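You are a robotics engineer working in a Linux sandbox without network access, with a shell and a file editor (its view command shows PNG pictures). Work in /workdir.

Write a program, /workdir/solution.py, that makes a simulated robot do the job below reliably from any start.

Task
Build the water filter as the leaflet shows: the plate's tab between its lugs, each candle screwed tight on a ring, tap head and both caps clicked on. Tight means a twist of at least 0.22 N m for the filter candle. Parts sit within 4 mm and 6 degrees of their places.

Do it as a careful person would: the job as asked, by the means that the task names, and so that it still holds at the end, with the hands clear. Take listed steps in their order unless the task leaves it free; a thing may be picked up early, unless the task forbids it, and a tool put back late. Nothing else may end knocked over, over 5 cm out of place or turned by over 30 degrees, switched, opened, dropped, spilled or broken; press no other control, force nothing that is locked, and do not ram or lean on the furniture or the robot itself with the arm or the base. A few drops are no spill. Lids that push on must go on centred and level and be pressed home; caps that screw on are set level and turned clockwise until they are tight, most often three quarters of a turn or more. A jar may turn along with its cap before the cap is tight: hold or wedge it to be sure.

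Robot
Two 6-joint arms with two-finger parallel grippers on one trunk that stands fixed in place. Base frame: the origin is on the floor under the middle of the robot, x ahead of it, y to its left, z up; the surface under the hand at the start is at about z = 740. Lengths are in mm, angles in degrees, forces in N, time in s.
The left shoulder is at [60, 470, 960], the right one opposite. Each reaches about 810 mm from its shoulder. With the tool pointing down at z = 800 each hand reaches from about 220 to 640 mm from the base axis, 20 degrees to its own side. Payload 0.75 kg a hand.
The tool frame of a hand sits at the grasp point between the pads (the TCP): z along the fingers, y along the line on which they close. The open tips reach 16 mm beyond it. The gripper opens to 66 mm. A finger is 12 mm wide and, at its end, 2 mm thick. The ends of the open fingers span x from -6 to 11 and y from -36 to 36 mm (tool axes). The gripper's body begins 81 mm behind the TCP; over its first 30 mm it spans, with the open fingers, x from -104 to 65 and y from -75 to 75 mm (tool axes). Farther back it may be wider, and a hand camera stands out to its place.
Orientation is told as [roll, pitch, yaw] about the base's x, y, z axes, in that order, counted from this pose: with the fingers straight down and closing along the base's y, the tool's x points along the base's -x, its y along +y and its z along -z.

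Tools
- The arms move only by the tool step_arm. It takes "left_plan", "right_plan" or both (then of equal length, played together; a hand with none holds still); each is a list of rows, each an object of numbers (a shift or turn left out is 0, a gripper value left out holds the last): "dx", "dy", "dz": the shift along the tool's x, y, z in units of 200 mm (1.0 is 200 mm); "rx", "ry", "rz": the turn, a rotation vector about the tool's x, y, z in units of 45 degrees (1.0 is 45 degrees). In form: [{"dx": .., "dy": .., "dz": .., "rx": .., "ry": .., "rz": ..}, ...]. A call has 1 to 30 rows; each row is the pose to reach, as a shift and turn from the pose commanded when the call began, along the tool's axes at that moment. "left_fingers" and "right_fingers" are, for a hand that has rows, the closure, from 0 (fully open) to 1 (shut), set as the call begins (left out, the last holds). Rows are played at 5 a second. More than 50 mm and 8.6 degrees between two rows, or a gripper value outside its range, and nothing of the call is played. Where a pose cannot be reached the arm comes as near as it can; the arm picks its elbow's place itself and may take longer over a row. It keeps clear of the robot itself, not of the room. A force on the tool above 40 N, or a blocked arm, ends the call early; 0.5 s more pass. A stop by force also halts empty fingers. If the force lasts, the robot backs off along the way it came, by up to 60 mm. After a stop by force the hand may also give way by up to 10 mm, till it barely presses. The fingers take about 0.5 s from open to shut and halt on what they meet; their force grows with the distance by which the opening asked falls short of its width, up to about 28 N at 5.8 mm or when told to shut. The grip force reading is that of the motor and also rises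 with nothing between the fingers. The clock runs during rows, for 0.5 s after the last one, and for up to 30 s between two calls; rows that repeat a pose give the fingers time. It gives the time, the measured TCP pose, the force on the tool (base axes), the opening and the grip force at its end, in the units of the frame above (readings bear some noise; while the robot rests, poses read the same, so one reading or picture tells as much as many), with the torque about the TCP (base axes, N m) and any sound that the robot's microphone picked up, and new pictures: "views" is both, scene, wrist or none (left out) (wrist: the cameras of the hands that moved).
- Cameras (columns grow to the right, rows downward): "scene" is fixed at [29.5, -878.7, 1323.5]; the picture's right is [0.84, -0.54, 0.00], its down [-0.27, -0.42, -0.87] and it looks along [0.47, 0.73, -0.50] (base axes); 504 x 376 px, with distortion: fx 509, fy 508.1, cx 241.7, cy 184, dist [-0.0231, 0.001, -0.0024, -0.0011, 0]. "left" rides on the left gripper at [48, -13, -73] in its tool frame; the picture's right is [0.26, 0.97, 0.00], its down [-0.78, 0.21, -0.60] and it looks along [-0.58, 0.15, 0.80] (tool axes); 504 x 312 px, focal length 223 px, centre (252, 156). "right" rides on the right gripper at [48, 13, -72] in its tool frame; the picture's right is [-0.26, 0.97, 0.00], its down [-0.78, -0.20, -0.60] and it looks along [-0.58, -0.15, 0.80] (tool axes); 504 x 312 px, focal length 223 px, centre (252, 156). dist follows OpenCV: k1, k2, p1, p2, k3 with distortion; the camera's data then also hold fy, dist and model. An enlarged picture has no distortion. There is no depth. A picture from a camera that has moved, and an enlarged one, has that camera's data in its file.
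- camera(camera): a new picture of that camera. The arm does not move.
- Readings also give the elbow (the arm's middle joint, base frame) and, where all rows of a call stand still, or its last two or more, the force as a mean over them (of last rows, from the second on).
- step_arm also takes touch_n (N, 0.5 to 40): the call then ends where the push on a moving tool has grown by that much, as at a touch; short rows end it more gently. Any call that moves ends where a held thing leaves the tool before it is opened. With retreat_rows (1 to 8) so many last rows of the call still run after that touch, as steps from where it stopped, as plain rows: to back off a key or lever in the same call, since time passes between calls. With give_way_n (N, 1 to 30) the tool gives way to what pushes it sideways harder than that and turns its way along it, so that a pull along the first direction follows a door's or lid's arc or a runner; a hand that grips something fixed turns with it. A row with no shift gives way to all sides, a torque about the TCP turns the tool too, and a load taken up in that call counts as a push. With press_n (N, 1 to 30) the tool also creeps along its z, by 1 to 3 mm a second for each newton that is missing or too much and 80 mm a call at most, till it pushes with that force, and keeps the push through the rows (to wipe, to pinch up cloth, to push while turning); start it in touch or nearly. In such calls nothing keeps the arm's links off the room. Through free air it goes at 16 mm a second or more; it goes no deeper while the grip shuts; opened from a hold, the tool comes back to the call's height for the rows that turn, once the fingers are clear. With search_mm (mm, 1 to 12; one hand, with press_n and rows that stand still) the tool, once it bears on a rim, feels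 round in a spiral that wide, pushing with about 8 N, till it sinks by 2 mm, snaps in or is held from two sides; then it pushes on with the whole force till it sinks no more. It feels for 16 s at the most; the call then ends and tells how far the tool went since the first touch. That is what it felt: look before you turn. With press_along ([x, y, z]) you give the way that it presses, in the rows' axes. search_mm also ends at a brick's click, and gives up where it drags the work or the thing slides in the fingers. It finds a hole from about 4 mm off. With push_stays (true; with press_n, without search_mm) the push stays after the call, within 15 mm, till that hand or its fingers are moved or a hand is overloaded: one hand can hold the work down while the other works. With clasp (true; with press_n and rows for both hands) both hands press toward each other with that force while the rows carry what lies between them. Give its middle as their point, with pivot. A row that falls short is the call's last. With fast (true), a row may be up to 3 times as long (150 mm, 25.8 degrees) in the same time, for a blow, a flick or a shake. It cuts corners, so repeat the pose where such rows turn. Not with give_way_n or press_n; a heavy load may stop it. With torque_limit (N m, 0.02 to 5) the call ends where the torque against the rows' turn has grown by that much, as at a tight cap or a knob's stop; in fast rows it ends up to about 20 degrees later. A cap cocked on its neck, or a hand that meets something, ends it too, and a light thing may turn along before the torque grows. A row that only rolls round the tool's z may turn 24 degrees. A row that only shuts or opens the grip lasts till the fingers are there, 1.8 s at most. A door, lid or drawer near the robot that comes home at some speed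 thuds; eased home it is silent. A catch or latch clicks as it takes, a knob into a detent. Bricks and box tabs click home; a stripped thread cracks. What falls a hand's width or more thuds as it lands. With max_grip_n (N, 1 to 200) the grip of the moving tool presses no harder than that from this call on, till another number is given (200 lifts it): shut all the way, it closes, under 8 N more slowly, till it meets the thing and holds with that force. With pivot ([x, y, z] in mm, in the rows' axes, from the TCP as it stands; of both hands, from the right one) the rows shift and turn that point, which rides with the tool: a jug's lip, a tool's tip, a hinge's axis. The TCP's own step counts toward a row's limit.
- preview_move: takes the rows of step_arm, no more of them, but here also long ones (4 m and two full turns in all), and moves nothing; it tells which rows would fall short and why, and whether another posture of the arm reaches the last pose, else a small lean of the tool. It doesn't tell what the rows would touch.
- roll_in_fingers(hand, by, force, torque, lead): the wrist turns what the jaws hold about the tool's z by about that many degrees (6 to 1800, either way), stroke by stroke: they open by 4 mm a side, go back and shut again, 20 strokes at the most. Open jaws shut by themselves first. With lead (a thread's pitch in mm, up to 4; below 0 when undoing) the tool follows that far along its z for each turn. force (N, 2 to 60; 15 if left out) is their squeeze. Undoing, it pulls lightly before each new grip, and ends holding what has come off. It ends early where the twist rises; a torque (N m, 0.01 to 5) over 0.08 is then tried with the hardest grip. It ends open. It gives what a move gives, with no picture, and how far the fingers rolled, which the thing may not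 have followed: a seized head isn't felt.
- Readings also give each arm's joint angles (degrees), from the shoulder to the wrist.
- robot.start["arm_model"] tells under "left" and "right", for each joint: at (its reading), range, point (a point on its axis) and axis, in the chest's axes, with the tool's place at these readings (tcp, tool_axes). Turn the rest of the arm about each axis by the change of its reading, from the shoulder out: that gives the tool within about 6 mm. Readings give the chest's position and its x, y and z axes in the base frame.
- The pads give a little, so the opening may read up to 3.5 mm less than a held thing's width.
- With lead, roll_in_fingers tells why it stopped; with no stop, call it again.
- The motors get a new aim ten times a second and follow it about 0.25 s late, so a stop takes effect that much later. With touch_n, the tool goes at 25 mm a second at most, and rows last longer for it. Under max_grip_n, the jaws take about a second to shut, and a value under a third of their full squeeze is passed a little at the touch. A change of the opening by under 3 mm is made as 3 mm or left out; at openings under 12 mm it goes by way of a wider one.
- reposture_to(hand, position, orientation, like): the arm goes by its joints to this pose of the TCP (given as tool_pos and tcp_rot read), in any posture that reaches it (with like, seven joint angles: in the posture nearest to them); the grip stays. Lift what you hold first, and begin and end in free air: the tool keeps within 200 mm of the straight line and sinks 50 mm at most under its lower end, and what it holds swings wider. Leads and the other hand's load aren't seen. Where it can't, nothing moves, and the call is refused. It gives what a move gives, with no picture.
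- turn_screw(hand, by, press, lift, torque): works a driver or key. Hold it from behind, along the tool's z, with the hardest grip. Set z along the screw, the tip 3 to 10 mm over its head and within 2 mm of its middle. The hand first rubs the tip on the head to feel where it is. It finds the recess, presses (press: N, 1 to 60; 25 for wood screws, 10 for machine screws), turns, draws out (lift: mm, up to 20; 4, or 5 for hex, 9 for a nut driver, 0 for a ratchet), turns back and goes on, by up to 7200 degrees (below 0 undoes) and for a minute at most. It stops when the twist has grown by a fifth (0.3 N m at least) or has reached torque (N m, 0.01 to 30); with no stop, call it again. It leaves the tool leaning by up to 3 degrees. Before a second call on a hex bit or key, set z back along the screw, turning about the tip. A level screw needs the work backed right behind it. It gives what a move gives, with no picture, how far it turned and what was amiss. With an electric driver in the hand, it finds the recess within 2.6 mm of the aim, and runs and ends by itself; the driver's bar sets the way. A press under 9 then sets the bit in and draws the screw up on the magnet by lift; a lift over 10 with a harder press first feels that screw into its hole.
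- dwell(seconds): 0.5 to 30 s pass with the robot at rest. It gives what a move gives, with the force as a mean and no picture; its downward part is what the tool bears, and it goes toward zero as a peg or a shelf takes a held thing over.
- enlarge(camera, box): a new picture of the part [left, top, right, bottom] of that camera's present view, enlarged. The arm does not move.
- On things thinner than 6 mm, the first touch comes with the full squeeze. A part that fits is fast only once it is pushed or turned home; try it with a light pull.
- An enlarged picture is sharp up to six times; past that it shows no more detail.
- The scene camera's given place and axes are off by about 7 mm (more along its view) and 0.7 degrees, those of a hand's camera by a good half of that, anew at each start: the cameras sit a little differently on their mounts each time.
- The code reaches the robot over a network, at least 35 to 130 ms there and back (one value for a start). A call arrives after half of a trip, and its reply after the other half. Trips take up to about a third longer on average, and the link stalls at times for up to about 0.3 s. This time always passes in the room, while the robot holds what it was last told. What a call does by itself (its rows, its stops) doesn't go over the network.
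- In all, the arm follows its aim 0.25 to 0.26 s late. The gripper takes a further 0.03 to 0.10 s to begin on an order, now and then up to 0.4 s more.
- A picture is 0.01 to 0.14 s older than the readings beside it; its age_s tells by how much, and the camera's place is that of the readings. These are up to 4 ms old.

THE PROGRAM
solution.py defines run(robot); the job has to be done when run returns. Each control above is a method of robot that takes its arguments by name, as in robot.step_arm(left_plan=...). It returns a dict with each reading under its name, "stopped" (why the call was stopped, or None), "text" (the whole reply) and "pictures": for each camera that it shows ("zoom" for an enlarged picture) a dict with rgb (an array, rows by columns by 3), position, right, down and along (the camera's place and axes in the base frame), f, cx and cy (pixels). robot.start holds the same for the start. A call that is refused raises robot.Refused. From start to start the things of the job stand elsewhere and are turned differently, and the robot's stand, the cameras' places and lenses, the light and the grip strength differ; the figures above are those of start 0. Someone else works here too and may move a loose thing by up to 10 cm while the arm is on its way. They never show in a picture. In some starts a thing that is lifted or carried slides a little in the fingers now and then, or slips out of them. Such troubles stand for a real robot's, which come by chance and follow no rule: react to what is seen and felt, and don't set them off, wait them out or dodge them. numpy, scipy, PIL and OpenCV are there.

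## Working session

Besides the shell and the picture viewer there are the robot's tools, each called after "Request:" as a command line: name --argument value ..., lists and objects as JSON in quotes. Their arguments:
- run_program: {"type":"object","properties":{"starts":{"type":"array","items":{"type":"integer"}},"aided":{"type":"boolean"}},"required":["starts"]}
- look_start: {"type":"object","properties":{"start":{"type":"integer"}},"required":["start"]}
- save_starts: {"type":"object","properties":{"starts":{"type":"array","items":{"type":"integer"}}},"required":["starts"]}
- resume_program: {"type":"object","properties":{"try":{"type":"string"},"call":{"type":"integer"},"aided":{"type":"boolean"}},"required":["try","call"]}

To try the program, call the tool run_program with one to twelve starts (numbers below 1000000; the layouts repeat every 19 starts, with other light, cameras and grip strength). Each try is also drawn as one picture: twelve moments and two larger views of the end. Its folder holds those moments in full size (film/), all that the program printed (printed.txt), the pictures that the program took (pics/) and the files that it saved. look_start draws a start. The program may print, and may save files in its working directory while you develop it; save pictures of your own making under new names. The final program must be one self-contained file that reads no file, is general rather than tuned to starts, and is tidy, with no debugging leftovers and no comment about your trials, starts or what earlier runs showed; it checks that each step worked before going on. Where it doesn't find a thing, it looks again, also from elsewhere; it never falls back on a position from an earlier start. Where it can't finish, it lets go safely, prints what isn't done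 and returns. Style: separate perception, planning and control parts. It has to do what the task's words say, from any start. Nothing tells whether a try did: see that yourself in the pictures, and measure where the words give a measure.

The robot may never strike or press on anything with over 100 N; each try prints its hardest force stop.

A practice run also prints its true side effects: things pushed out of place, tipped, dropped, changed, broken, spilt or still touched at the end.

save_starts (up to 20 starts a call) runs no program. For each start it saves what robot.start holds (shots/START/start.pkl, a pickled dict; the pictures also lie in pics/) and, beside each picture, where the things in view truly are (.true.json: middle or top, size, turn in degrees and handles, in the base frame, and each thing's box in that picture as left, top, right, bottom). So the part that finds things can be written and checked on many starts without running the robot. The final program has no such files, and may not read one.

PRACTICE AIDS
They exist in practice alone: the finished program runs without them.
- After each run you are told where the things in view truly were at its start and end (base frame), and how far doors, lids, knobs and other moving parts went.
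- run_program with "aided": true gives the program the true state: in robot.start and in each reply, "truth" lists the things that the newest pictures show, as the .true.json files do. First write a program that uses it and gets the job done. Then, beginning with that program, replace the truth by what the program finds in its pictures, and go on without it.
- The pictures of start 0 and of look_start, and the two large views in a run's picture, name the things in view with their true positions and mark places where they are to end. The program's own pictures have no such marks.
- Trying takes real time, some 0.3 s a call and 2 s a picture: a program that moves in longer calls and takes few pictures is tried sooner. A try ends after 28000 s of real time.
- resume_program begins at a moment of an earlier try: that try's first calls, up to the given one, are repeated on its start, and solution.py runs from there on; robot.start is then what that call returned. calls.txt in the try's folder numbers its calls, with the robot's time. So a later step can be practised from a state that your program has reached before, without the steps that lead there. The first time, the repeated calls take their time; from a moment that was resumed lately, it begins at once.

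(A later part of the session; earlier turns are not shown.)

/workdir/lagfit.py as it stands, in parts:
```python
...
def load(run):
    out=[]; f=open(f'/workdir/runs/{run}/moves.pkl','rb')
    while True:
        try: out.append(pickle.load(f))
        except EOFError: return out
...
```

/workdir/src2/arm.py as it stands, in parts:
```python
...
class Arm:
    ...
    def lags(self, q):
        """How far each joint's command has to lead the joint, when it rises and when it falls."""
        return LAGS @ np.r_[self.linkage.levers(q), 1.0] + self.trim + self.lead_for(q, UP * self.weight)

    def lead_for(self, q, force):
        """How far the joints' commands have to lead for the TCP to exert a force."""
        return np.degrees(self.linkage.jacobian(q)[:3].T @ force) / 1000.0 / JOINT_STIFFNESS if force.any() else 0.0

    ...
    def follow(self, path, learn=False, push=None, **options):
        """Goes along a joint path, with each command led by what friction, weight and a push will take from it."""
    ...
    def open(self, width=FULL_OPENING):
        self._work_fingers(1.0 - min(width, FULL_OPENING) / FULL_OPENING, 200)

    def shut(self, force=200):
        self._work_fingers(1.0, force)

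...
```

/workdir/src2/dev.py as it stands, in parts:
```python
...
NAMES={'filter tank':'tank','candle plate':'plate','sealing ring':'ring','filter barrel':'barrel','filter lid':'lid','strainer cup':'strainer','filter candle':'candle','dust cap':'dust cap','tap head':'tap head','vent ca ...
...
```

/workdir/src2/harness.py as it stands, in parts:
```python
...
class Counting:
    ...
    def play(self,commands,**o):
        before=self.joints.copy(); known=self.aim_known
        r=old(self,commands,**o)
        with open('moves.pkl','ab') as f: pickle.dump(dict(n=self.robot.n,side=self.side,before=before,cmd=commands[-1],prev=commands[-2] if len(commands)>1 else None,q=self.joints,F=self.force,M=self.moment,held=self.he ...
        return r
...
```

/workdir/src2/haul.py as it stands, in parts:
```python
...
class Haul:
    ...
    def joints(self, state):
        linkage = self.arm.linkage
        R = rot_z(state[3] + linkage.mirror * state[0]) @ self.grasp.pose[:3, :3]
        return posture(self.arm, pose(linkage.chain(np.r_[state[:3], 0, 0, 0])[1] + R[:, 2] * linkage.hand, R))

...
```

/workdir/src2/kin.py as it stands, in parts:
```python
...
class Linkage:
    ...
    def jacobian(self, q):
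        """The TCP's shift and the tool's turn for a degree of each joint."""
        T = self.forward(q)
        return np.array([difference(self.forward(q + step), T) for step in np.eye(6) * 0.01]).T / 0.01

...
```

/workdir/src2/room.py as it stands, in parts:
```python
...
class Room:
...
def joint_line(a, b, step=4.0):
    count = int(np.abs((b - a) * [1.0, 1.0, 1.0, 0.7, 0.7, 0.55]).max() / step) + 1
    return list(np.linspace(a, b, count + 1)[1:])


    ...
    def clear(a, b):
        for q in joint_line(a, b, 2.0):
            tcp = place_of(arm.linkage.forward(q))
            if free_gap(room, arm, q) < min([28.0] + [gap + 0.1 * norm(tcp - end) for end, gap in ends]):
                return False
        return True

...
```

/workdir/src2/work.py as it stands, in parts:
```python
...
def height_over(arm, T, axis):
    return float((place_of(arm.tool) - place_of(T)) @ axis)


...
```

```bash
cd /workdir/src2; cat exp1.py harness.py dev.py; cat ../solution.py; ls ../runs/028_start13 | head -50; cat ../runs/028_start13/printed.txt | tail -150
```

```text
from work import *
from dev import *
import watch, t_haul
# ---- dev logging
_best=watch.best_fit; N=[0]
def logged(shape,guesses,view,slack,spread,pivot=None):
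    f=_best(shape,guesses,view,slack,spread,pivot); N[0]+=1; kind=[k for k,v in SHAPES.items() if v is shape][0]
    cv2.imwrite(f'm{N[0]:03d}{kind[:4].strip()}.png',draw(view,[(shape,f.pose)]))
    print(f'  m{N[0]} {"hand " if pivot is not None else ""}{kind} {f.score:.2f}/{f.share:.2f} d',difference(f.pose,guesses[0]))
    return f
watch.best_fit=logged
_glide=Arm.glide
def glide(self,T,step=25.,**o):
    h=self.tool[2,3]; _glide(self,T,step,**o); d=difference(self.tool,T)
    if abs(T[2,3]-h)<9: print('    g z %.1f miss'%self.tool[2,3],d,'F',self.force,('push %.0f'%norm(o['push'])) if 'push' in o else '')
Arm.glide=glide
class Exp(Worker):
    def __init__(s,robot):
        super().__init__(robot); s.robot=robot; t_haul.seed(s.room,robot.start['truth'])
    def calibrate(s):
        room=s.room; tank=room.the('tank')
        for arm in (s.right,s.left):
            for wish,dist in (((0,10,0),330),((-30,20,70),300),((30,30,-70),300),((20,10,130),330),((-20,10,-130),330)):
                s.travel(arm,find_look(room,arm,apply(tank.pose,[30,0,120]),dist,wish))
                view=s.watcher.view_of(arm,tank,tank.pose,40); fit=watch.best_fit(tank.shape,[tank.pose],view,40,[30,30,30,5,5,8]); s.watcher.calibration.add(arm,tank.stay,fit)
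            for p in room.parts:
                if p.kind in ('plate','candle','dust cap','barrel','lid') and (span(arm,p.centre)<span(s.left if arm is s.right else s.right,p.centre)):
                    for wish in ((0,0,40),(0,30,-40)):
                        s.look_at(arm,p,wish); view=s.watcher.view_of(arm,p,p.pose,20); fit=watch.best_fit(p.shape,[p.pose],view,20,[20,20,8,3,3,8]); s.watcher.calibration.add(arm,p.stay,fit)
            print(arm.errors)
        d=tank.pose@inverse(tank.stay.expected)
        for p in room.parts+[room.board]:
            if not p.stay.sightings: p.stay.pose=slid(p.pose,d@p.pose)
    def push_on(s,arm,path,**o):
        for _ in range(4):
            try: return arm.follow(path,**o)
            except Setback as e:
                print('   ',e); arm.fix_aim(); k=int(np.argmin([np.abs(q-arm.joints).max() for q in path])); path=path[min(k+1,len(path)-1):]
        raise Setback('stuck')
    def move_tank(s):
        room,arm=s.room,s.right; tank=room.the('tank')
        grasp,dragged,legs,goal=plan_haul(room,arm,tank,building_sites(room,arm,tank))
        s.approach(arm,tank,grasp); s.close_on(arm,tank,grasp)
        s.push_on(arm,arm.line(dragged@grasp.pose,8)); arm.weight=8.4
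        for leg in legs:
            leg=[q.copy() for q in leg]
            if np.ptp([q[1] for q in leg])<.01 and abs(leg[0][1]-arm.joints[1])<2:
                for q in leg: q[1]=arm.joints[1]
            s.push_on(arm,leg)
        s.push_on(arm,arm.line(shifted(goal@grasp.pose,UP*10),5)); arm.weight=0.; s.push_on(arm,arm.line(goal@grasp.pose,4))
        s.let_go(arm); arm.open(); tank.expect(goal,STANDING+[0,0,.4,.1,.1,0])
        for wish in ((0,0,0),(20,10,80),(-20,10,-80)):
            s.look_at(arm,tank,wish); s.watcher.measure(arm,tank,25,8)
        print(show(tank.pose),arm.errors)
    def fetch(s,seat):
        room=s.room
        for _ in range(4):
            goal=seat_goal(room,seat); part=min([p for p in room.of_kind(seat.kind) if p.seat is None],key=lambda p:span(s.right,p.centre))
            tr=next_transfer(room,s.arms,s.right,part,goal); print('transfer',tr.arm.side,'%.1f'%tr.cost,tr.grasp.family,tr.goal is goal)
            s.pick(tr.arm,part,tr.grasp)
            if tr.goal is goal: return part
            s.set_down(tr.arm,tr.goal)
    def install(s,seat):
        arm=s.right; part=s.fetch(seat); tool,axis=s.insert(arm,seat)
        if seat.clicks: print('click',s.press(arm,axis),arm.sounds)
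        print('left',height_over(arm,tool,axis))
        if seat.kind=='candle': s.tool,s.axis,s.part=tool,axis,part; return
        s.finish(part,seat)
    def finish(s,part,seat):
        arm=s.right; s.let_go(arm); part.expect(slid(s.room.seat_pose(seat),part.pose),LOOSE); rel=s.inspect(arm,part,seat); print('SEATED',seat.kind,show(rel)); part.seat=seat
        part.stay.expected=slid(s.room.seat_pose(seat),part.pose); part.stay.spread=STANDING+[0,0,.4,.1,.1,0]; s.watcher.calibration.solve()
        t=s.robot.camera(camera='right')['truth']; print('  truth',[(NAMES[x['name']],x['centre'],x['foot_top_z'],x['tilt']) for x in t if NAMES.get(x['name']) in (part.kind,seat.carrier)])
    def steps(s):
        return [s.calibrate,s.move_tank]+[lambda seat=seat:s.install(seat) for seat in LEAFLET[:7]]+[lambda:None]
"""Development only: counts calls, keeps checkpoints, resumes."""
import pickle, os, io
class Counting:
    def __init__(s,robot,n=0): s._r=robot; s.start=robot.start; s.Refused=robot.Refused; s.n=n
    def __getattr__(s,k):
        f=getattr(s._r,k)
        def g(*a,**kw):
            s.n+=1; r=f(*a,**kw)
            if k not in ('camera','enlarge'):
                with open('replies.txt','a') as o: o.write(f"#{s.n} {k} { {a:(len(b) if a.endswith('plan') else b) for a,b in kw.items()} }\n"+r['text']+'\n')
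            return r
        return g
def dump(job,path):
    import parts, shapes
    names={id(v):k for k,v in parts.SHAPES.items()}
    class P(pickle.Pickler):
        def persistent_id(s,o): return 'robot' if isinstance(o,Counting) else names.get(id(o))
    with open(path,'wb') as f: P(f).dump(job)
def load(path,robot):
    import parts
    class U(pickle.Unpickler):
        def persistent_load(s,k): return robot if k=='robot' else parts.SHAPES[k]
    return U(open(path,'rb')).load()

def spy(Arm):
    old=Arm.play
    def play(self,commands,**o):
        before=self.joints.copy(); known=self.aim_known
        r=old(self,commands,**o)
        with open('moves.pkl','ab') as f: pickle.dump(dict(n=self.robot.n,side=self.side,before=before,cmd=commands[-1],prev=commands[-2] if len(commands)>1 else None,q=self.joints,F=self.force,M=self.moment,held=self.held and self.held.kind,stopped=r,known=known),f)
        return r
    Arm.play=play
import sys; sys.path[:0]=['/workdir','/workdir/src2']
import pickle, time, json
from parts import *
from mont import mont
np.set_printoptions(precision=1,suppress=True,linewidth=200)
NAMES={'filter tank':'tank','candle plate':'plate','sealing ring':'ring','filter barrel':'barrel','filter lid':'lid','strainer cup':'strainer','filter candle':'candle','dust cap':'dust cap','tap head':'tap head','vent cap':'vent cap','black work board':'board'}
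HEIGHT={'tank':193,'plate':57,'ring':5,'barrel':135,'lid':29,'strainer':42,'candle':103,'dust cap':16,'tap head':28,'vent cap':18,'board':28}
def true_pose(t):
    n=NAMES[t['name']]; R=rot_z(t['yaw']-90); c=np.array(t['centre'])
    if n=='board': return pose([c[0],c[1],752],rot_z(t['yaw']+90))
    off={'tank':38.5,'plate':9}.get(n,0)
    p=c-R[:,0]*off; p[2]=t['foot_top_z'][0]
    return pose(p,R)
def draw(view,items,scale=1):
    im=cv2.resize(view.rgb[...,::-1].copy(),None,fx=scale,fy=scale,interpolation=cv2.INTER_CUBIC if scale>=1 else cv2.INTER_AREA)
    h=cv2.resize(view.hidden,None,fx=scale,fy=scale,interpolation=cv2.INTER_NEAREST)
    cv2.drawContours(im,cv2.findContours(h,cv2.RETR_LIST,cv2.CHAIN_APPROX_NONE)[0],-1,(255,0,255),1)
    for shape,T in items:
        e=Edges(shape,T,view)
        if len(e.points)<3: continue
        px,n,off,st=e.responses(T,3); w=(st*np.exp(-.5*(off/.9)**2)).max(1)
        for p,ww in zip(px*scale,w):
            cv2.circle(im,(int((p[0]-.5)*16),int((p[1]-.5)*16)),14,(0,255,0) if ww>.4 else (0,0,255),-1,cv2.LINE_AA,4)
    return im
def show(T): return f"[{T[0,3]:.1f} {T[1,3]:.1f} {T[2,3]:.1f} lean {angle_between(T[:3,2],UP):.1f} yaw {yaw_of(T):.1f}]"
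import sys,glob; sys.path[:0]=['/workdir/src2','/workdir']
from exp1 import *
import harness
RESUME=None; LAST=9
harness.spy(Arm)
def run(robot):
    robot=harness.Counting(robot); first=0
    if RESUME:
        f=glob.glob('/workdir/runs/%s/ck%02d_*.pkl'%RESUME)[0]; job=harness.load(f,robot); first=RESUME[1]; robot.n=int(f[:-4].split('_')[-1])
    else: job=Exp(robot)
    for k,step in enumerate(job.steps()):
        if k<first: continue
        harness.dump(job,f'ck{k:02d}_{robot.n}.pkl'); print('== step',k,'call',robot.n,'t',time.process_time()//1)
        if k>=LAST: break
        step()
calls.txt
ck00_0.pkl
ck01_58.pkl
ck02_87.pkl
ck03_128.pkl
ck04_192.pkl
ck05_237.pkl
ck06_284.pkl
ck07_326.pkl
ck08_369.pkl
ck09_394.pkl
film
film.png
m001tank.png
m002tank.png
m003tank.png
m004tank.png
m005tank.png
m006barr.png
m007barr.png
m008cand.png
m009cand.png
m010cand.png
m011cand.png
m012cand.png
m013cand.png
m014tank.png
m015tank.png
m016tank.png
m017tank.png
m018tank.png
m019plat.png
m020plat.png
m021lid.png
m022lid.png
m023dust.png
m024dust.png
m025tank.png
m026tank.png
m027tank.png
m028tank.png
m029tap.png
m030tap.png
m031tap.png
m032tank.png
m033tap.png
m034tap.png
m035tank.png
m036tap.png
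m037tank.png
    g z 1018.1 miss [ 0.4 -0.1  0.7  0.1 -0.4  0.4] F [ 13.9 -10.4   4.7] 
  m53 hand vent cap 0.63/0.58 d [-0.   0.   0.  -0.  -0.1  0. ]
    g z 1000.5 miss [ 0.6  0.3  0.2  0.  -0.2 -0.1] F [ 8.9 -5.7  4.9] 
    g z 1001.4 miss [ 0.7 -0.6  1.  -0.  -0.1  0.3] F [-11.9   9.4  -6.4] 
    g z 1001.5 miss [ 0.4 -0.3  1.2 -0.1 -0.2  0.1] F [12.3 -7.8  1.9] 
    g z 998.5 miss [-1.1  1.5 -1.9  0.3  0.   0.1] F [ 6.1 -3.2  6. ] 
    g z 1000.9 miss [-0.3 -0.2  0.5  0.  -0.   0.1] F [-12.3   8.7  -5.8] 
    g z 998.0 miss [ 0.5 -0.7  1.7 -0.2 -0.3  0.1] F [ 1.5 -1.6  5. ] 
    g z 996.7 miss [ 0.8 -0.7  1.4 -0.2 -0.3  0.1] F [ 2.7 -2.   6.8] 
    g z 995.3 miss [-0.  -0.1 -0.  -0.1 -0.2 -0.2] F [ 2.2 -1.8  3.5] 
    g z 993.7 miss [-0.1 -0.   0.9  0.1 -0.3 -0.1] F [ 2.7 -0.8  6.1] 
    g z 990.4 miss [-0.6 -0.4  0.1 -0.1 -0.2 -0.2] F [ 0.2 -0.8  4.7] 
    g z 988.7 miss [ 0.7  0.   0.9  0.1 -0.3 -0.2] F [ 2.1 -0.9  6.7] 
    g z 985.8 miss [ 0.2 -0.6  0.5 -0.1 -0.2 -0.1] F [ 2.3 -2.4  5.5] 
    g z 983.3 miss [-0.2  0.8  0.5  0.  -0.2 -0.1] F [ 3.7 -1.4  6.3] 
    g z 981.7 miss [ 0.  -0.2  1.4 -0.1 -0.3 -0.1] F [ 1.7 -2.6  8.1] 
    g z 981.2 miss [ 0.2 -0.5  3.4 -0.2 -0.3 -0.1] F [ 3.8 -3.8 13.7] 
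    g z 980.6 miss [ 0.   0.   0.4 -0.   0.  -0. ] F [ 6.5 -3.5 14.9] push 9
click True ['heard: snap']
left 2.2932117653926207
  m54 vent cap 0.61/1.00 d [ 0.9 -0.5  2.7 -1.1  0.5  0. ]
  m55 plate 0.63/0.62 d [ 0.7 -0.3 -0.1  0.  -0.   0.2]
  m56 vent cap 0.64/1.00 d [ 0.   0.6 -0.   1.  -1.1  0. ]
  m57 plate 0.61/0.65 d [-0.   0.1 -0.2 -0.  -0.   0.2]
SEATED vent cap [-0.2 -0.3 2.8 lean 0.3 yaw -179.4]
  truth [('plate', [375.0, -693.0, 945.0], [916.0, 973.0], 0), ('vent cap', [371.0, -701.0, 971.0], [962.0, 980.0], 0)]
== step 5 call 237 t 34.0
transfer right 15.1 ('top', 0.3, 0) True
  m58 ring 0.74/0.95 d [-0.4  1.3 -1.6 -0.  -0.1  0. ]
    g z 825.8 miss [-0.3 -0.1 -0.3 -0.  -0.2  0.1] F [-9.6 -5.4  1.6] 
    g z 777.1 miss [-0.1  0.4  1.   0.1  0.   0.1] F [-3.9 -2.2  3. ] 
  m59 hand ring 0.59/0.83 d [ 1.5 -0.  -1.1  0.7 -0.1 -0. ]
  m60 hand ring 0.59/0.81 d [-0.1  0.1  0.4  1.4  0.8  0. ]
  m61 plate 0.64/0.49 d [-0.   0.1  0.2  0.   0.1 -0.1]
    g z 997.9 miss [ 0.3 -1.3  2.9 -0.1 -0.5 -0.1] F [12.4 -8.7  3.3] 
  m62 hand ring 0.58/0.81 d [ 0.   0.  -0.   0.2 -0.6  0. ]
    g z 979.1 miss [-0.5 -0.9  1.1  0.1 -0.2 -0. ] F [-0.5 -1.6  4.8] 
    g z 978.5 miss [-0.2 -0.5  0.5 -0.  -0.  -0. ] F [-6.7  3.5 -0.7] 
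    g z 978.2 miss [ 0.2 -0.7  0.2 -0.2 -0.2 -0. ] F [ 7.9 -5.4  4.5] 
    g z 977.0 miss [-0.5  0.3 -0.9  0.2  0.3  0.2] F [-9.9  4.8 -3.6] 
    g z 978.8 miss [-0.5  0.2  0.8  0.   0.1  0.1] F [ 1.5 -1.6 -6.1] 
    g z 975.7 miss [ 0.1 -0.1  1.7 -0.1 -0.3  0.1] F [ 2.6 -1.4  6.1] 
    g z 975.3 miss [ 0.1 -0.1  2.3 -0.1 -0.3  0.1] F [ 1.6 -0.1  6. ] 
    g z 973.9 miss [-0.5 -0.1  0.9 -0.  -0.2  0.1] F [ 2.2 -1.2  5.8] 
    g z 972.1 miss [ 0.2 -0.4  0.7 -0.  -0.   0.1] F [ 1.3 -2.4  7.1] 
    g z 969.9 miss [-0.2 -0.5  1.  -0.  -0.   0.1] F [ 1.8 -1.2  6.2] 
    g z 967.2 miss [ 0.5 -0.5  0.8 -0.1 -0.1  0.1] F [ 0.6 -1.4  7.6] 
    g z 964.5 miss [ 0.7 -0.9  0.6 -0.1 -0.1  0.1] F [1.5 0.5 7. ] 
    g z 962.2 miss [ 0.5 -0.6  0.8 -0.1 -0.1  0.1] F [ 2.1 -0.2  7.7] 
    g z 959.7 miss [ 0.4 -0.9  0.8 -0.1 -0.1  0.1] F [ 1.7 -1.4  5.7] 
    g z 957.5 miss [ 0.5 -0.6  1.1 -0.1 -0.1  0.1] F [ 1.6 -1.3  7. ] 
    g z 954.7 miss [ 0.3 -0.2  0.8 -0.1 -0.1  0.1] F [ 2.3 -1.1  5.9] 
    g z 952.0 miss [ 0.7 -0.7  0.6 -0.1 -0.1  0.1] F [ 1.3 -1.   7.9] 
    g z 950.3 miss [ 0.5 -0.7  1.4 -0.2 -0.2  0.1] F [ 3.  -1.4  7.7] 
    g z 949.3 miss [ 1.2 -1.1  2.9 -0.2 -0.3 -0. ] F [ 0.8 -0.9 10.3] 
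    g z 948.6 miss [ 1.4 -1.   4.7 -0.3 -0.5 -0.1] F [ 2.7 -2.3 14.9] 
left -1.3880755838568346
  m63 ring 0.69/0.86 d [-0.3  0.6 -0.6 -0.2  0.2 -0.1]
  m64 plate 0.69/0.58 d [ 0.5  0.3 -0.1 -0.1  0.1  0.2]
  m65 ring 0.71/0.86 d [ 1.1  0.9 -0.7  0.2 -0.6  0. ]
  m66 plate 0.65/0.70 d [ 0.3  0.2 -0.   0.1 -0.1 -0.1]
SEATED ring [-0.2 -1.0 -0.6 lean 0.3 yaw -90.5]
  truth [('plate', [375.0, -693.0, 945.0], [916.0, 973.0], 0), ('ring', [379.0, -182.0, 762.0], [760.0, 765.0], 0), ('ring', [378.0, -252.0, 762.0], [760.0, 765.0], 0), ('ring', [346.0, -664.0, 936.0], [933.0, 938.0], 0)]
== step 6 call 284 t 38.0
transfer right 15.9 ('top', 0.3, -10) True
  m67 ring 0.74/1.00 d [ 0.1  1.3 -1.7  0.  -0.  -0. ]
    g z 825.4 miss [ 0.3  0.5 -0.   0.1  0.1 -0.2] F [4.1 1.5 6.3] 
  m68 hand ring 0.60/0.83 d [-0.1 -0.1  0.  -0.6  0.1  0. ]
  m69 hand ring 0.59/0.83 d [-0.   0.   0.3  1.9  0.2  0. ]
  m70 plate 0.64/0.30 d [-0.5  0.2 -0.2  0.1 -0.1  0.1]
    g z 994.4 miss [-0.7 -0.9  1.4 -0.1 -0.3 -0.1] F [ 13.2 -13.3   4.4] 
  m71 hand ring 0.62/0.83 d [ 0.  -0.1 -0.4 -2.3 -0.4 -0. ]
    g z 979.2 miss [ 0.6  0.3  3.1 -0.2 -0.4 -0. ] F [-12.8  12.   -5.9] 
    g z 977.9 miss [ 0.  -1.3  1.8 -0.3 -0.3  0. ] F [ 2.5 -3.1  6.1] 
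    g z 976.1 miss [-0.2  0.3 -0.1 -0.1 -0.2  0. ] F [ 0.6 -2.1  4.1] 
    g z 971.5 miss [ 0.4 -0.7 -0.7 -0.1 -0.2  0. ] F [ 3.4 -2.8  6.1] 
    g z 971.4 miss [-0.3  0.5  0.2  0.2  0.1  0.1] F [ 2.5 -1.5 -0.9] 
    g z 969.6 miss [ 0.3 -0.3  0.7 -0.1 -0.2  0. ] F [ 5.7 -5.6  4. ] 
    g z 967.1 miss [ 0.6 -0.9  0.8 -0.3 -0.3  0. ] F [-1.4  1.1  2. ] 
    g z 966.0 miss [ 0.4 -0.7  2.1 -0.1 -0.2 -0.1] F [ 1.  -1.3  6.6] 
    g z 964.8 miss [ 0.4 -0.9  3.5 -0.2 -0.2 -0.1] F [ 1.9 -2.2  8.9] 
    g z 961.3 miss [ 0.6 -0.9  2.4 -0.2 -0.1 -0. ] F [ 2.2 -2.1  6.7] 
    g z 957.8 miss [ 0.6 -0.8  1.4 -0.  -0.1  0.3] F [ 1.7 -2.7  5.7] 
    g z 954.3 miss [ 0.5 -1.   0.5 -0.2 -0.3  0.2] F [ 2.7 -2.1  6.8] 
    g z 952.1 miss [ 0.4 -0.8  0.7 -0.3 -0.4  0.1] F [ 2.4 -2.8  6.7] 
    g z 949.8 miss [-0.4 -0.   1.  -0.  -0.1  0.1] F [ 3.1 -3.9  6.7] 
    g z 948.5 miss [ 0.1 -0.5  2.2 -0.1 -0.2 -0.1] F [ 4.3 -4.6 11.2] 
    g z 948.3 miss [ 0.2 -0.7  4.4 -0.2 -0.3 -0.1] F [ 4.  -5.  16.8] 
left 0.08889067564585049
  m72 ring 0.72/0.87 d [ 0.7 -0.1 -1.4 -0.4  0.2 -0. ]
  m73 plate 0.62/0.35 d [-0.1 -0.2 -0.2  0.2 -0.1  0.6]
  m74 ring 0.70/0.86 d [ 1.   0.3  0.1  0.1 -0.5 -0. ]
  m75 plate 0.68/0.67 d [ 0.3 -0.7 -0.4  0.1  0.  -0. ]
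SEATED ring [0.5 -0.4 -0.9 lean 0.0 yaw -90.3]
  truth [('plate', [375.0, -693.0, 945.0], [916.0, 973.0], 0), ('ring', [379.0, -182.0, 762.0], [760.0, 765.0], 0), ('ring', [353.0, -743.0, 936.0], [933.0, 938.0], 0), ('ring', [345.0, -664.0, 936.0], [933.0, 938.0], 0)]
== step 7 call 326 t 42.0
transfer right 12.9 ('top', 0.3, 0) True
  m76 ring 0.74/0.95 d [ 0.   1.1 -1.4 -0.  -0.1 -0. ]
    g z 824.0 miss [-0.2 -0.2 -2.1 -0.2  0.3 -0. ] F [ 1.8  1.7 -6.4] 
    g z 775.5 miss [-1.7 -0.8 -0.6 -0.1  0.3 -0.1] F [ 1.7  2.5 -7.7] 
    g z 775.9 miss [ 0.6  0.1 -0.2  0.  -0.3  0.2] F [-5.2 -4.9 -1.9] 
  m77 hand ring 0.62/0.80 d [ 1.8  0.6  0.7 -1.4 -0.5  0.1]
  m78 hand ring 0.59/0.80 d [ 0.  -0.1 -0.2  0.2 -0.4 -0. ]
  m79 plate 0.60/0.34 d [-0.6 -0.   0.2 -0.  -0.   0.2]
    g z 993.9 miss [-0.4  0.9  0.5  0.  -0.2  0. ] F [-1.6 -0.1  3.2] 
  m80 hand ring 0.59/0.80 d [ 0.1 -0.  -0.1  0.  -0.7  0. ]
    g z 977.5 miss [ 0.8  0.4  1.   0.  -0.2  0. ] F [-2.3  0.2  1.6] 
    g z 977.3 miss [-0.2 -0.2  0.8 -0.1  0.   0. ] F [ 9.4 -5.2  3.4] 
    g z 974.1 miss [ 0.5  0.1  1.6  0.1 -0.1  0. ] F [ 2.8 -1.8  6.5] 
    g z 972.5 miss [ 0.2  0.3  1.   0.  -0.2  0. ] F [ 6.5 -3.   0.7] 
    g z 969.9 miss [-0.4  0.2 -0.1 -0.  -0.1  0.1] F [ 5.1 -1.9  6.4] 
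    g z 968.0 miss [-0.5  0.1  0.5 -0.1 -0.2  0.1] F [ 3.3 -2.3  7.1] 
    g z 966.1 miss [-0.4  0.2  1.1 -0.2 -0.3  0.1] F [ 2.6 -1.2  5.2] 
    g z 964.2 miss [-0.3  0.1  1.7 -0.  -0.1  0.1] F [-5.2  3.4  0.5] 
    g z 961.3 miss [-0.2 -0.   1.3 -0.1 -0.3  0.1] F [ 3.8 -1.5  5.5] 
    g z 958.6 miss [-0.9  0.3  1.1 -0.1 -0.3  0.1] F [ 3.9 -2.   6.4] 
    g z 956.5 miss [ 0.6 -0.6  1.6 -0.2 -0.5  0.1] F [-8.3  5.   0.2] 
    g z 953.2 miss [-0.8 -0.3  0.7 -0.1 -0.2 -0.2] F [ 3.  -0.6  6.1] 
    g z 949.8 miss [-1.2 -0.  -0.2 -0.1 -0.2 -0.1] F [ 4.4 -3.2  5.6] 
    g z 949.6 miss [ 0.3 -1.   2.1 -0.1 -0.2  0. ] F [-0.9 -1.   2.4] 
    g z 948.7 miss [ 0.3 -1.1  3.7 -0.3 -0.5  0. ] F [ 1.5 -3.  10. ] 
left 0.17631763999193753
  m81 ring 0.69/0.87 d [ 1.   1.8 -1.3 -0.6  0.   0. ]
  m82 plate 0.64/0.72 d [-0.3  1.6  0.2  0.1  0.1 -0.9]
  m83 ring 0.64/0.87 d [ 0.7  0.9  0.7  0.7 -0.2 -0. ]
  m84 plate 0.65/0.36 d [ 0.1  0.3 -0.1  0.1 -0.  -0.2]
SEATED ring [-0.3 -1.1 -0.8 lean 0.1 yaw -28.9]
  truth [('plate', [375.0, -691.0, 945.0], [916.0, 973.0], 0), ('ring', [418.0, -696.0, 936.0], [933.0, 938.0], 0), ('ring', [352.0, -741.0, 936.0], [933.0, 938.0], 0), ('ring', [346.0, -662.0, 936.0], [933.0, 938.0], 0)]
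== step 8 call 369 t 47.0
transfer right 0.3 ('top', 62.0, 0) True
  m85 candle 0.81/1.00 d [-0.3 -0.2  0.7 -0.   0.  -0. ]
    g z 830.9 miss [-0.9  0.   0.1 -0.  -0.   0. ] F [-10.7  -0.9   2.8] 
    g z 831.0 miss [-0.5  0.   0.2 -0.  -0.   0. ] F [-10.1  -1.2   0.8] 
  m86 hand candle 0.73/0.82 d [-0.  -0.3 -0.1  0.   0.1 -0.2]
  m87 hand candle 0.68/0.81 d [ 0.   0.1 -0.2  0.1  0.  -0. ]
  m88 plate 0.64/0.35 d [-0.1 -0.   0.2 -0.1 -0.1 -0.1]
    g z 1056.7 miss [ 0.5 -1.  -0.2  0.1  0.  -0.1] F [12.4 -9.1  3.9] 
  m89 hand candle 0.73/0.82 d [ 0.  -0.   0.1 -0.1 -0.   0. ]
    g z 1040.4 miss [ 0.6 -0.6  0.6 -0.2 -0.2  0. ] F [11.3 -8.   4.9] 
    g z 1040.5 miss [-0.1 -0.3  0.7 -0.  -0.1  0. ] F [ 5.2 -3.2  1.5] 
    g z 1034.8 miss [ 0.5 -0.8 -1.  -0.1 -0.2 -0.1] F [-3.4  3.  -0.6] 
    g z 1034.1 miss [ 0.2 -0.1 -0.7  0.1  0.1  0. ] F [-6.4  3.7 -8.5] 
    g z 1033.0 miss [ 0.9 -0.5  1.4 -0.  -0.1  0.1] F [11.6 -7.7  4.5] 
    g z 1029.1 miss [ 0.4 -0.3  0.  -0.  -0.1 -0.2] F [ 6.9 -4.5  4.4] 
    g z 1028.6 miss [ 0.3 -0.5  2.   0.  -0.2  0.3] F [ 4.  -2.4  3.7] 
    g z 1025.1 miss [ 0.5 -1.1  1.  -0.1  0.  -0.1] F [ 1.1 -1.3  5.4] 
    g z 1023.0 miss [ 0.6 -0.8  1.4 -0.  -0.1 -0.1] F [ 7.1 -4.5  0.9] 
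    g z 1022.1 miss [ 0.1 -0.8  3.1 -0.2 -0.2 -0.1] F [ 6.1 -5.4 13.3] 
left 6.324149826709872
== step 9 call 394 t 48.0
```

View /workdir/runs/028_start13/film.png

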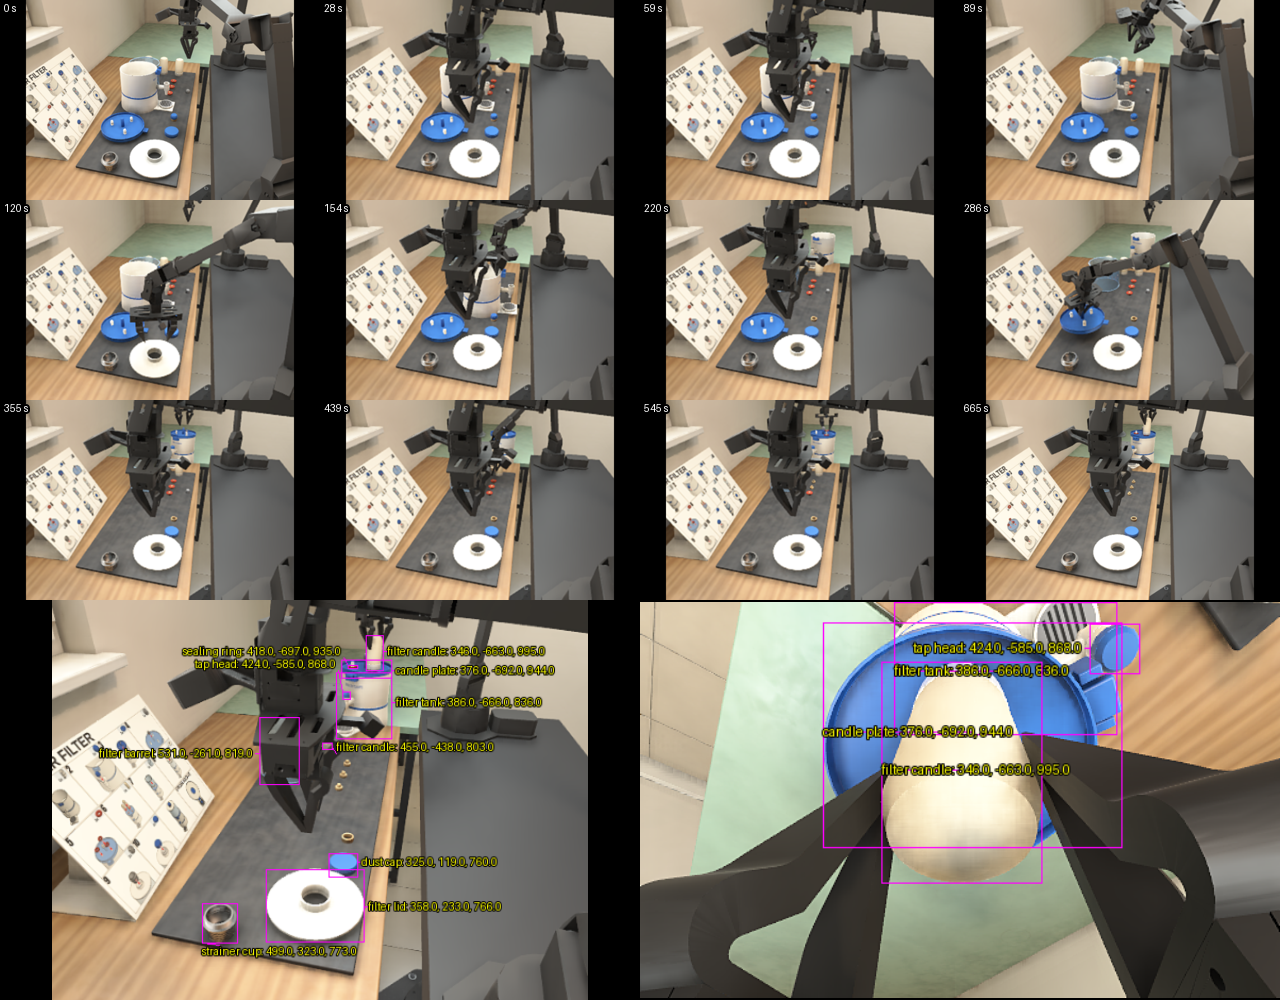

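```bash
cd /workdir; grep SEATED runs/028_start13/printed.txt; tail -40 runs/028_start13/replies.txt; cat t_haul.py; python3 -c "
import json
print(json.dumps(json.load(open('shots/13/pics/000_scene.true.json')) if __import__('os').path.exists('shots/13/pics/000_scene.true.json') else '',indent=0)[:1500])"; ls shots/13 shots/13/pics
```

```text
SEATED tap head [0.0 -0.4 0.3 lean 1.2 yaw -58.8]
SEATED plate [-0.3 -1.0 -0.6 lean 0.2 yaw -0.1]
SEATED vent cap [-0.2 -0.3 2.8 lean 0.3 yaw -179.4]
SEATED ring [-0.2 -1.0 -0.6 lean 0.3 yaw -90.5]
SEATED ring [0.5 -0.4 -0.9 lean 0.0 yaw -90.3]
SEATED ring [-0.3 -1.1 -0.8 lean 0.1 yaw -28.9]
left_tool_pos: [328.4, 432.2, 1092.4]
left_tcp_rot: [-0.3, -1.2, -0.3]
left_contact_force: [-0.3, -1.0, 0.1]
left_moment: [-0.02, 0.05, 0.01]
left_grip_width: 36.2
left_grasp_force: 0.1
left_joint angles: [7.9, -17.2, 0.0, 101.9, 0.1, 94.2, 7.6]
left_elbow: [29.0, 473.9, 1264.0]
right_tool_pos: [346.5, -659.2, 1024.1]
right_tcp_rot: [-0.7, 1.5, -39.1]
right_contact_force: [7.1, -4.5, 0.9]
right_moment: [0.03, 0.3, -0.01]
right_grip_width: 47.1
right_grasp_force: 30.9
right_joint angles: [-33.1, -1.6, 0.0, 98.7, -0.6, 84.5, 6.0]
right_elbow: [102.8, -498.0, 1261.9]
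right joints allow a turn about the tool's z of: [170.0, -180.0]
chest position: [-0.0, -0.1, 960.0]
chest axes: [[1.0, 0.0, 0.0], [0.0, 1.0, 0.0], [0.0, 0.0, 1.0]]
#394 step_arm {'right_plan': 2}
time: 665.4
left_tool_pos: [328.4, 432.2, 1092.4]
left_tcp_rot: [-0.3, -1.2, -0.3]
left_contact_force: [-0.7, 0.2, 0.0]
left_moment: [0.01, -0.04, 0.01]
left_grip_width: 36.2
left_grasp_force: 0.0
left_joint angles: [7.9, -17.2, 0.0, 101.9, 0.1, 94.2, 7.6]
left_elbow: [29.0, 473.9, 1264.0]
right_tool_pos: [346.0, -659.2, 1023.2]
right_tcp_rot: [-0.8, 1.3, -39.1]
right_contact_force: [6.1, -5.4, 13.3]
right_moment: [0.37, 0.48, -0.1]
right_grip_width: 47.1
right_grasp_force: 30.9
right_joint angles: [-33.1, -1.8, 0.0, 99.2, -0.6, 84.0, 6.0]
right_elbow: [101.9, -497.9, 1261.9]
right joints allow a turn about the tool's z of: [170.0, -180.0]
chest position: [-0.2, 0.1, 960.0]
chest axes: [[1.0, 0.0, 0.0002], [0.0, 1.0, -0.0002], [-0.0002, 0.0002, 1.0]]
import sys; sys.path[:0]=['/workdir/src2']
from haul import *; from dev import *
import glob
class R: pass
def seed(room,truth):
    room.board=Part('board',true_pose([x for x in truth if 'board' in x['name']][0]),STANDING)
    for x in truth:
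        if x['name'] in NAMES and 'board' not in x['name']:
            T=true_pose(x); p=Part(NAMES[x['name']],T,STANDING if x['tilt']==0 else LOOSE); room.parts.append(p)
            if p.kind in HOLDERS: room.holders.append((HOLDERS[p.kind][0],p.stay))
def truth(s):
    t=json.load(open(glob.glob(f'/workdir/shots/{s}/pics/*scene*true.json')[0])); return t if isinstance(t,list) else t['things']
def world(s):
    r=R(); r.start=pickle.load(open(f'/workdir/shots/{s}/start.pkl','rb'))
    room=Room(); seed(room,truth(s))
    return room,Arm(r,'left'),Arm(r,'right')
if __name__=='__main__':
  for s in map(int,sys.argv[1:]):
    room,L,Rr=world(s); tank=room.the('tank'); t0=time.time()
    for k in range(3):
        arm=Rr; p=plan_haul(room,Rr,tank,building_sites(room,Rr,tank))
        if not p: arm=L; p=plan_haul(room,L,tank,halfway_sites(room,Rr,tank))
        if not p: print(s,'NONE',span(Rr,tank.centre),span(L,tank.centre),len(halfway_sites(room,Rr,tank)),'%.1f s'%(time.time()-t0)); break
        g,d,legs,T=p; rel=lambda T:room.on_board(place_of(T))[:2].round()
        print(s,arm.side,'tilt',g.tilt,'r %.0f>%.0f'%(span(arm,tank.centre),span(arm,place_of(d))),rel(d),'q',posture(arm,tank.pose@g.pose).round(),'swung',legs[1][-1].round(),'to',rel(T),'yaw %.0f'%yaw_of(T),'%.1f s'%(time.time()-t0))
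        tank.expect(T,STANDING)
        if arm is Rr: break
{
"time_s": 0.0,
"things": [
{
"name": "filter tank",
"centre": [
468.0,
-68.0,
848.0
],
"size": [
176.0,
253.0,
193.0
],
"yaw": -91.0,
"tilt": 0,
"foot_top_z": [
752.0,
945.0
],
"box": [
176,
115,
280,
214
]
},
{
"name": "candle plate",
"centre": [
511.0,
136.0,
780.0
],
"size": [
172.0,
190.0,
57.0
],
"yaw": -91.0,
"tilt": 0,
"foot_top_z": [
752.0,
809.0
],
"box": [
141,
211,
231,
268
]
},
{
"name": "sealing ring",
"centre": [
379.0,
-182.0,
762.0
],
"size": [
34.0,
34.0,
5.0
],
"yaw": -91.0,
"tilt": 0,
"foot_top_z": [
760.0,
765.0
],
"box": [
267,
171,
276,
178
]
},
{
"name": "sealing ring",
"centre": [
378.0,
-252.0,
762.0
],
"size": [
34.0,
34.0,
5.0
],
"yaw": -91.0,
"tilt": 0,
"foot_top_z": [
760.0,
765.0
],
"box": [
270,
159,
279,
166
]
},
{
"name": "sealing ring",
"centre": [
377.0,
-322.0,
762.0
],
"size": [
34.0,
34.0,
5.0
],
"yaw": -91.0,
"tilt": 0,
"foot_top_z": [
760.0,
765.0
],
"box": [
272,
149,
283,
156
]
},
{
"name": "filter barrel",
"centre": [
531.0,
-261.0,
819.0
],
"size": [
164.0,
164.0,
135.0
],
"yaw": -87.0,
"tilt": 0,
"foot_top_z": [
752.0,
887.0
],
"box": [
193,
107,
251,
159
]
},
{
"name": "filter lid",
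"centre": [
362.0,
264.0,
766.0
],
"size": [
170.0,
170.0,
29.0
],
"yaw": -91.0,
"tilt": 0,
"foot_top_z": [
752.0,
781.0
],
"box": [
195,
262,
290,
335
]
},
{
"name": "strainer cup",
"centre": [
499.0,
323.0,
773.0
],
"size": [
56.0,
53.0,
42.0
],
"yaw": -55.0,
"tilt": 0,
"foot_top_z": [
752.0,
794.0
],
"box": [
141,
285,
174,
322
]
},
{
"name": "fil
shots/13:
pics
start.pkl

shots/13/pics:
000_left.json
000_left.png
000_left.true.json
000_right.json
000_right.png
000_right.true.json
000_scene.json
000_scene.png
000_scene.true.json
```

```bash
cd /workdir; cat > solution.py <<'EOF'
import sys,glob; sys.path[:0]=['/workdir/src2','/workdir']
from exp1 import *
import harness, exp1
Arm.glide=exp1._glide
def run(robot):
    robot=harness.Counting(robot)
    f=glob.glob('/workdir/runs/028_start13/ck09_*.pkl')[0]; job=harness.load(f,robot); robot.n=394
    arm=job.right; tool,axis=job.tool,job.axis
    def truth():
        t=robot.camera(camera='right')['truth']; print('  truth',[(NAMES[x['name']],x['centre'],x['foot_top_z'],x['tilt'],x['yaw']) for x in t if NAMES.get(x['name']) in ('candle','plate','tank') and x['centre'][2]>830])
    truth()
    total=0
    for stroke in range(6):
        q=arm.joints.copy(); m=arm.linkage.mirror
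        sign=np.sign(arm.linkage.jacobian(q)[5,5])*-1   # roll joint direction that is clockwise from above
        end=sign*150
        hold=q+arm.lags(q).mean(0)+arm.lead_for(q,-axis*8)
        log=[]
        for r in np.arange(q[5],end,sign*24)[1:]:
            c=hold.copy(); c[5]=r; before=arm.joints[5]
            st=arm.play([c]); total+=abs(arm.joints[5]-before)
            log.append('%.0f:%.1f/%.2f/%.0f'%(total,height_over(arm,tool,axis),arm.moment@axis,arm.force@axis))
            if st or arm.sounds: print(st,arm.sounds); arm.sounds.clear()
            if arm.moment@axis>.6: break
        print(' '.join(log)); truth()
        if arm.moment@axis>.6: break
        arm.follow([arm.joints]); arm.open(58)
        q=arm.joints.copy(); q[5]=-end; arm.follow(joint_line(arm.joints,q)); arm.shut(); print('open',arm.opening,'h %.1f'%height_over(arm,tool,axis))
EOF
```

```text
(no output)
```

Request:
resume_program --try "028_start13" --call 394 --aided true

```text
start 13: the program ran to its end; ended at 784 s after 73 calls; force stops 0; side effects: wfilter candle2 is still touched; picture: runs/029_start13/film.png
truly, at the start (base frame, mm): filter tank middle [468.0, -68.0, 848.0], turned -91.0 degrees; candle plate middle [511.0, 136.0, 780.0], turned -91.0 degrees; sealing ring middle [379.0, -182.0, 762.0], turned -91.0 degrees; sealing ring middle [378.0, -252.0, 762.0], turned -91.0 degrees; sealing ring middle [377.0, -322.0, 762.0], turned -91.0 degrees; filter barrel middle [531.0, -261.0, 819.0], turned -87.0 degrees; filter lid middle [362.0, 264.0, 766.0], turned -91.0 degrees; strainer cup middle [499.0, 323.0, 773.0], turned -55.0 degrees; filter candle middle [550.0, -440.0, 803.0], turned -91.0 degrees; filter candle middle [455.0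, -438.0, 803.0], turned -91.0 degrees; filter candle middle [360.0, -437.0, 803.0], turned -91.0 degrees; dust cap middle [325.0, 119.0, 760.0], turned -91.0 degrees; tap head middle [328.0, 29.0, 766.0], turned -91.0 degrees; vent cap middle [289.0, -221.0, 761.0], turned 57.0 degrees; black work board middle [436.0, -68.0, 754.0], turned -91.0 degrees
truly, at the end (base frame, mm): filter tank middle [396.0, -686.0, 837.0], turned 132.0 degrees; candle plate middle [373.0, -705.0, 945.0], turned 130.0 degrees; sealing ring middle [409.0, -727.0, 936.0], turned 97.0 degrees; sealing ring middle [331.0, -740.0, 936.0], turned 40.0 degrees; filter barrel middle [531.0, -261.0, 819.0], turned -87.0 degrees; filter lid middle [358.0, 233.0, 766.0], turned -91.0 degrees; strainer cup middle [499.0, 323.0, 773.0], turned -55.0 degrees; filter candle middle [550.0, -440.0, 803.0], turned -91.0 degrees; filter candle middle [455.0, -438.0, 803.0], turned -91.0 degrees; filter candle middle [358.0, -665.0, 989.0], turned -170.0 degrees; dust cap middle [325.0, 119.0, 760.0], turned -91.0 degrees; tap head middle [463.0, -627.0, 868.0], turned 73.0 degrees
  truth [('tank', [386.0, -666.0, 836.0], [740.0, 933.0], 0, 155.0), ('plate', [376.0, -692.0, 944.0], [916.0, 973.0], 0, 155.0), ('candle', [346.0, -663.0, 995.0], [943.0, 1046.0], 0, -130.0)]
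24:6.4/0.07/5 48:6.4/0.01/8 72:6.3/0.08/7 95:6.4/0.06/5 119:6.3/0.06/6
  truth [('tank', [386.0, -666.0, 837.0], [740.0, 933.0], 0, 155.0), ('plate', [375.0, -692.0, 945.0], [916.0, 975.0], 1, 155.0), ('candle', [345.0, -662.0, 994.0], [943.0, 1046.0], 1, 110.0)]
open 46.8 h 8.4
143:7.9/0.08/3 167:7.7/0.12/7 191:7.9/0.09/5 215:7.8/0.12/5 239:7.7/0.08/3 263:7.6/0.09/4 287:7.5/0.08/4 311:7.3/0.07/9 335:7.2/0.08/6 359:7.1/0.08/7 383:7.1/0.09/4 407:7.1/0.05/1
  truth [('tank', [387.0, -666.0, 837.0], [740.0, 933.0], 0, 154.0), ('plate', [375.0, -694.0, 945.0], [916.0, 974.0], 0, 154.0), ('candle', [345.0, -663.0, 993.0], [941.0, 1045.0], 0, -177.0)]
open 47.1 h 9.8
430:9.6/0.07/1 454:9.5/0.11/8 478:9.1/0.08/9 502:9.4/0.08/2 526:9.4/0.11/9 550:9.4/0.08/3 574:9.2/0.07/4 598:9.0/0.06/3 623:8.9/0.10/0 646:8.8/0.09/4 670:8.5/0.09/3 694:8.5/0.10/2
  truth [('tank', [391.0, -665.0, 837.0], [740.0, 933.0], 0, 152.0), ('plate', [377.0, -693.0, 945.0], [916.0, 973.0], 0, 154.0), ('candle', [347.0, -663.0, 991.0], [940.0, 1043.0], 0, -105.0)]
open 46.8 h 11.6
718:11.5/0.08/-1 742:11.5/0.03/5 766:11.5/0.09/7 790:11.5/0.14/9 814:11.8/0.08/1 838:11.6/0.11/6 862:11.7/0.09/4 886:11.9/0.11/5 910:11.3/0.08/6 934:11.1/0.09/6 958:11.0/0.08/-0 982:10.9/0.07/-0
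  truth [('tank', [395.0, -666.0, 837.0], [740.0, 933.0], 0, 150.0), ('plate', [380.0, -693.0, 945.0], [916.0, 974.0], 0, 151.0), ('candle', [351.0, -662.0, 990.0], [939.0, 1042.0], 0, -32.0)]
open 46.6 h 13.7
1005:13.3/0.03/-1 1029:13.3/0.07/5 1053:13.5/0.10/1 1077:13.5/0.13/0 1100:13.1/0.46/1 1122:12.6/0.91/-1
  truth [('tank', [396.0, -686.0, 837.0], [740.0, 933.0], 0, 132.0), ('plate', [373.0, -705.0, 945.0], [916.0, 973.0], 0, 130.0), ('candle', [358.0, -665.0, 989.0], [938.0, 1041.0], 0, -170.0)]
```

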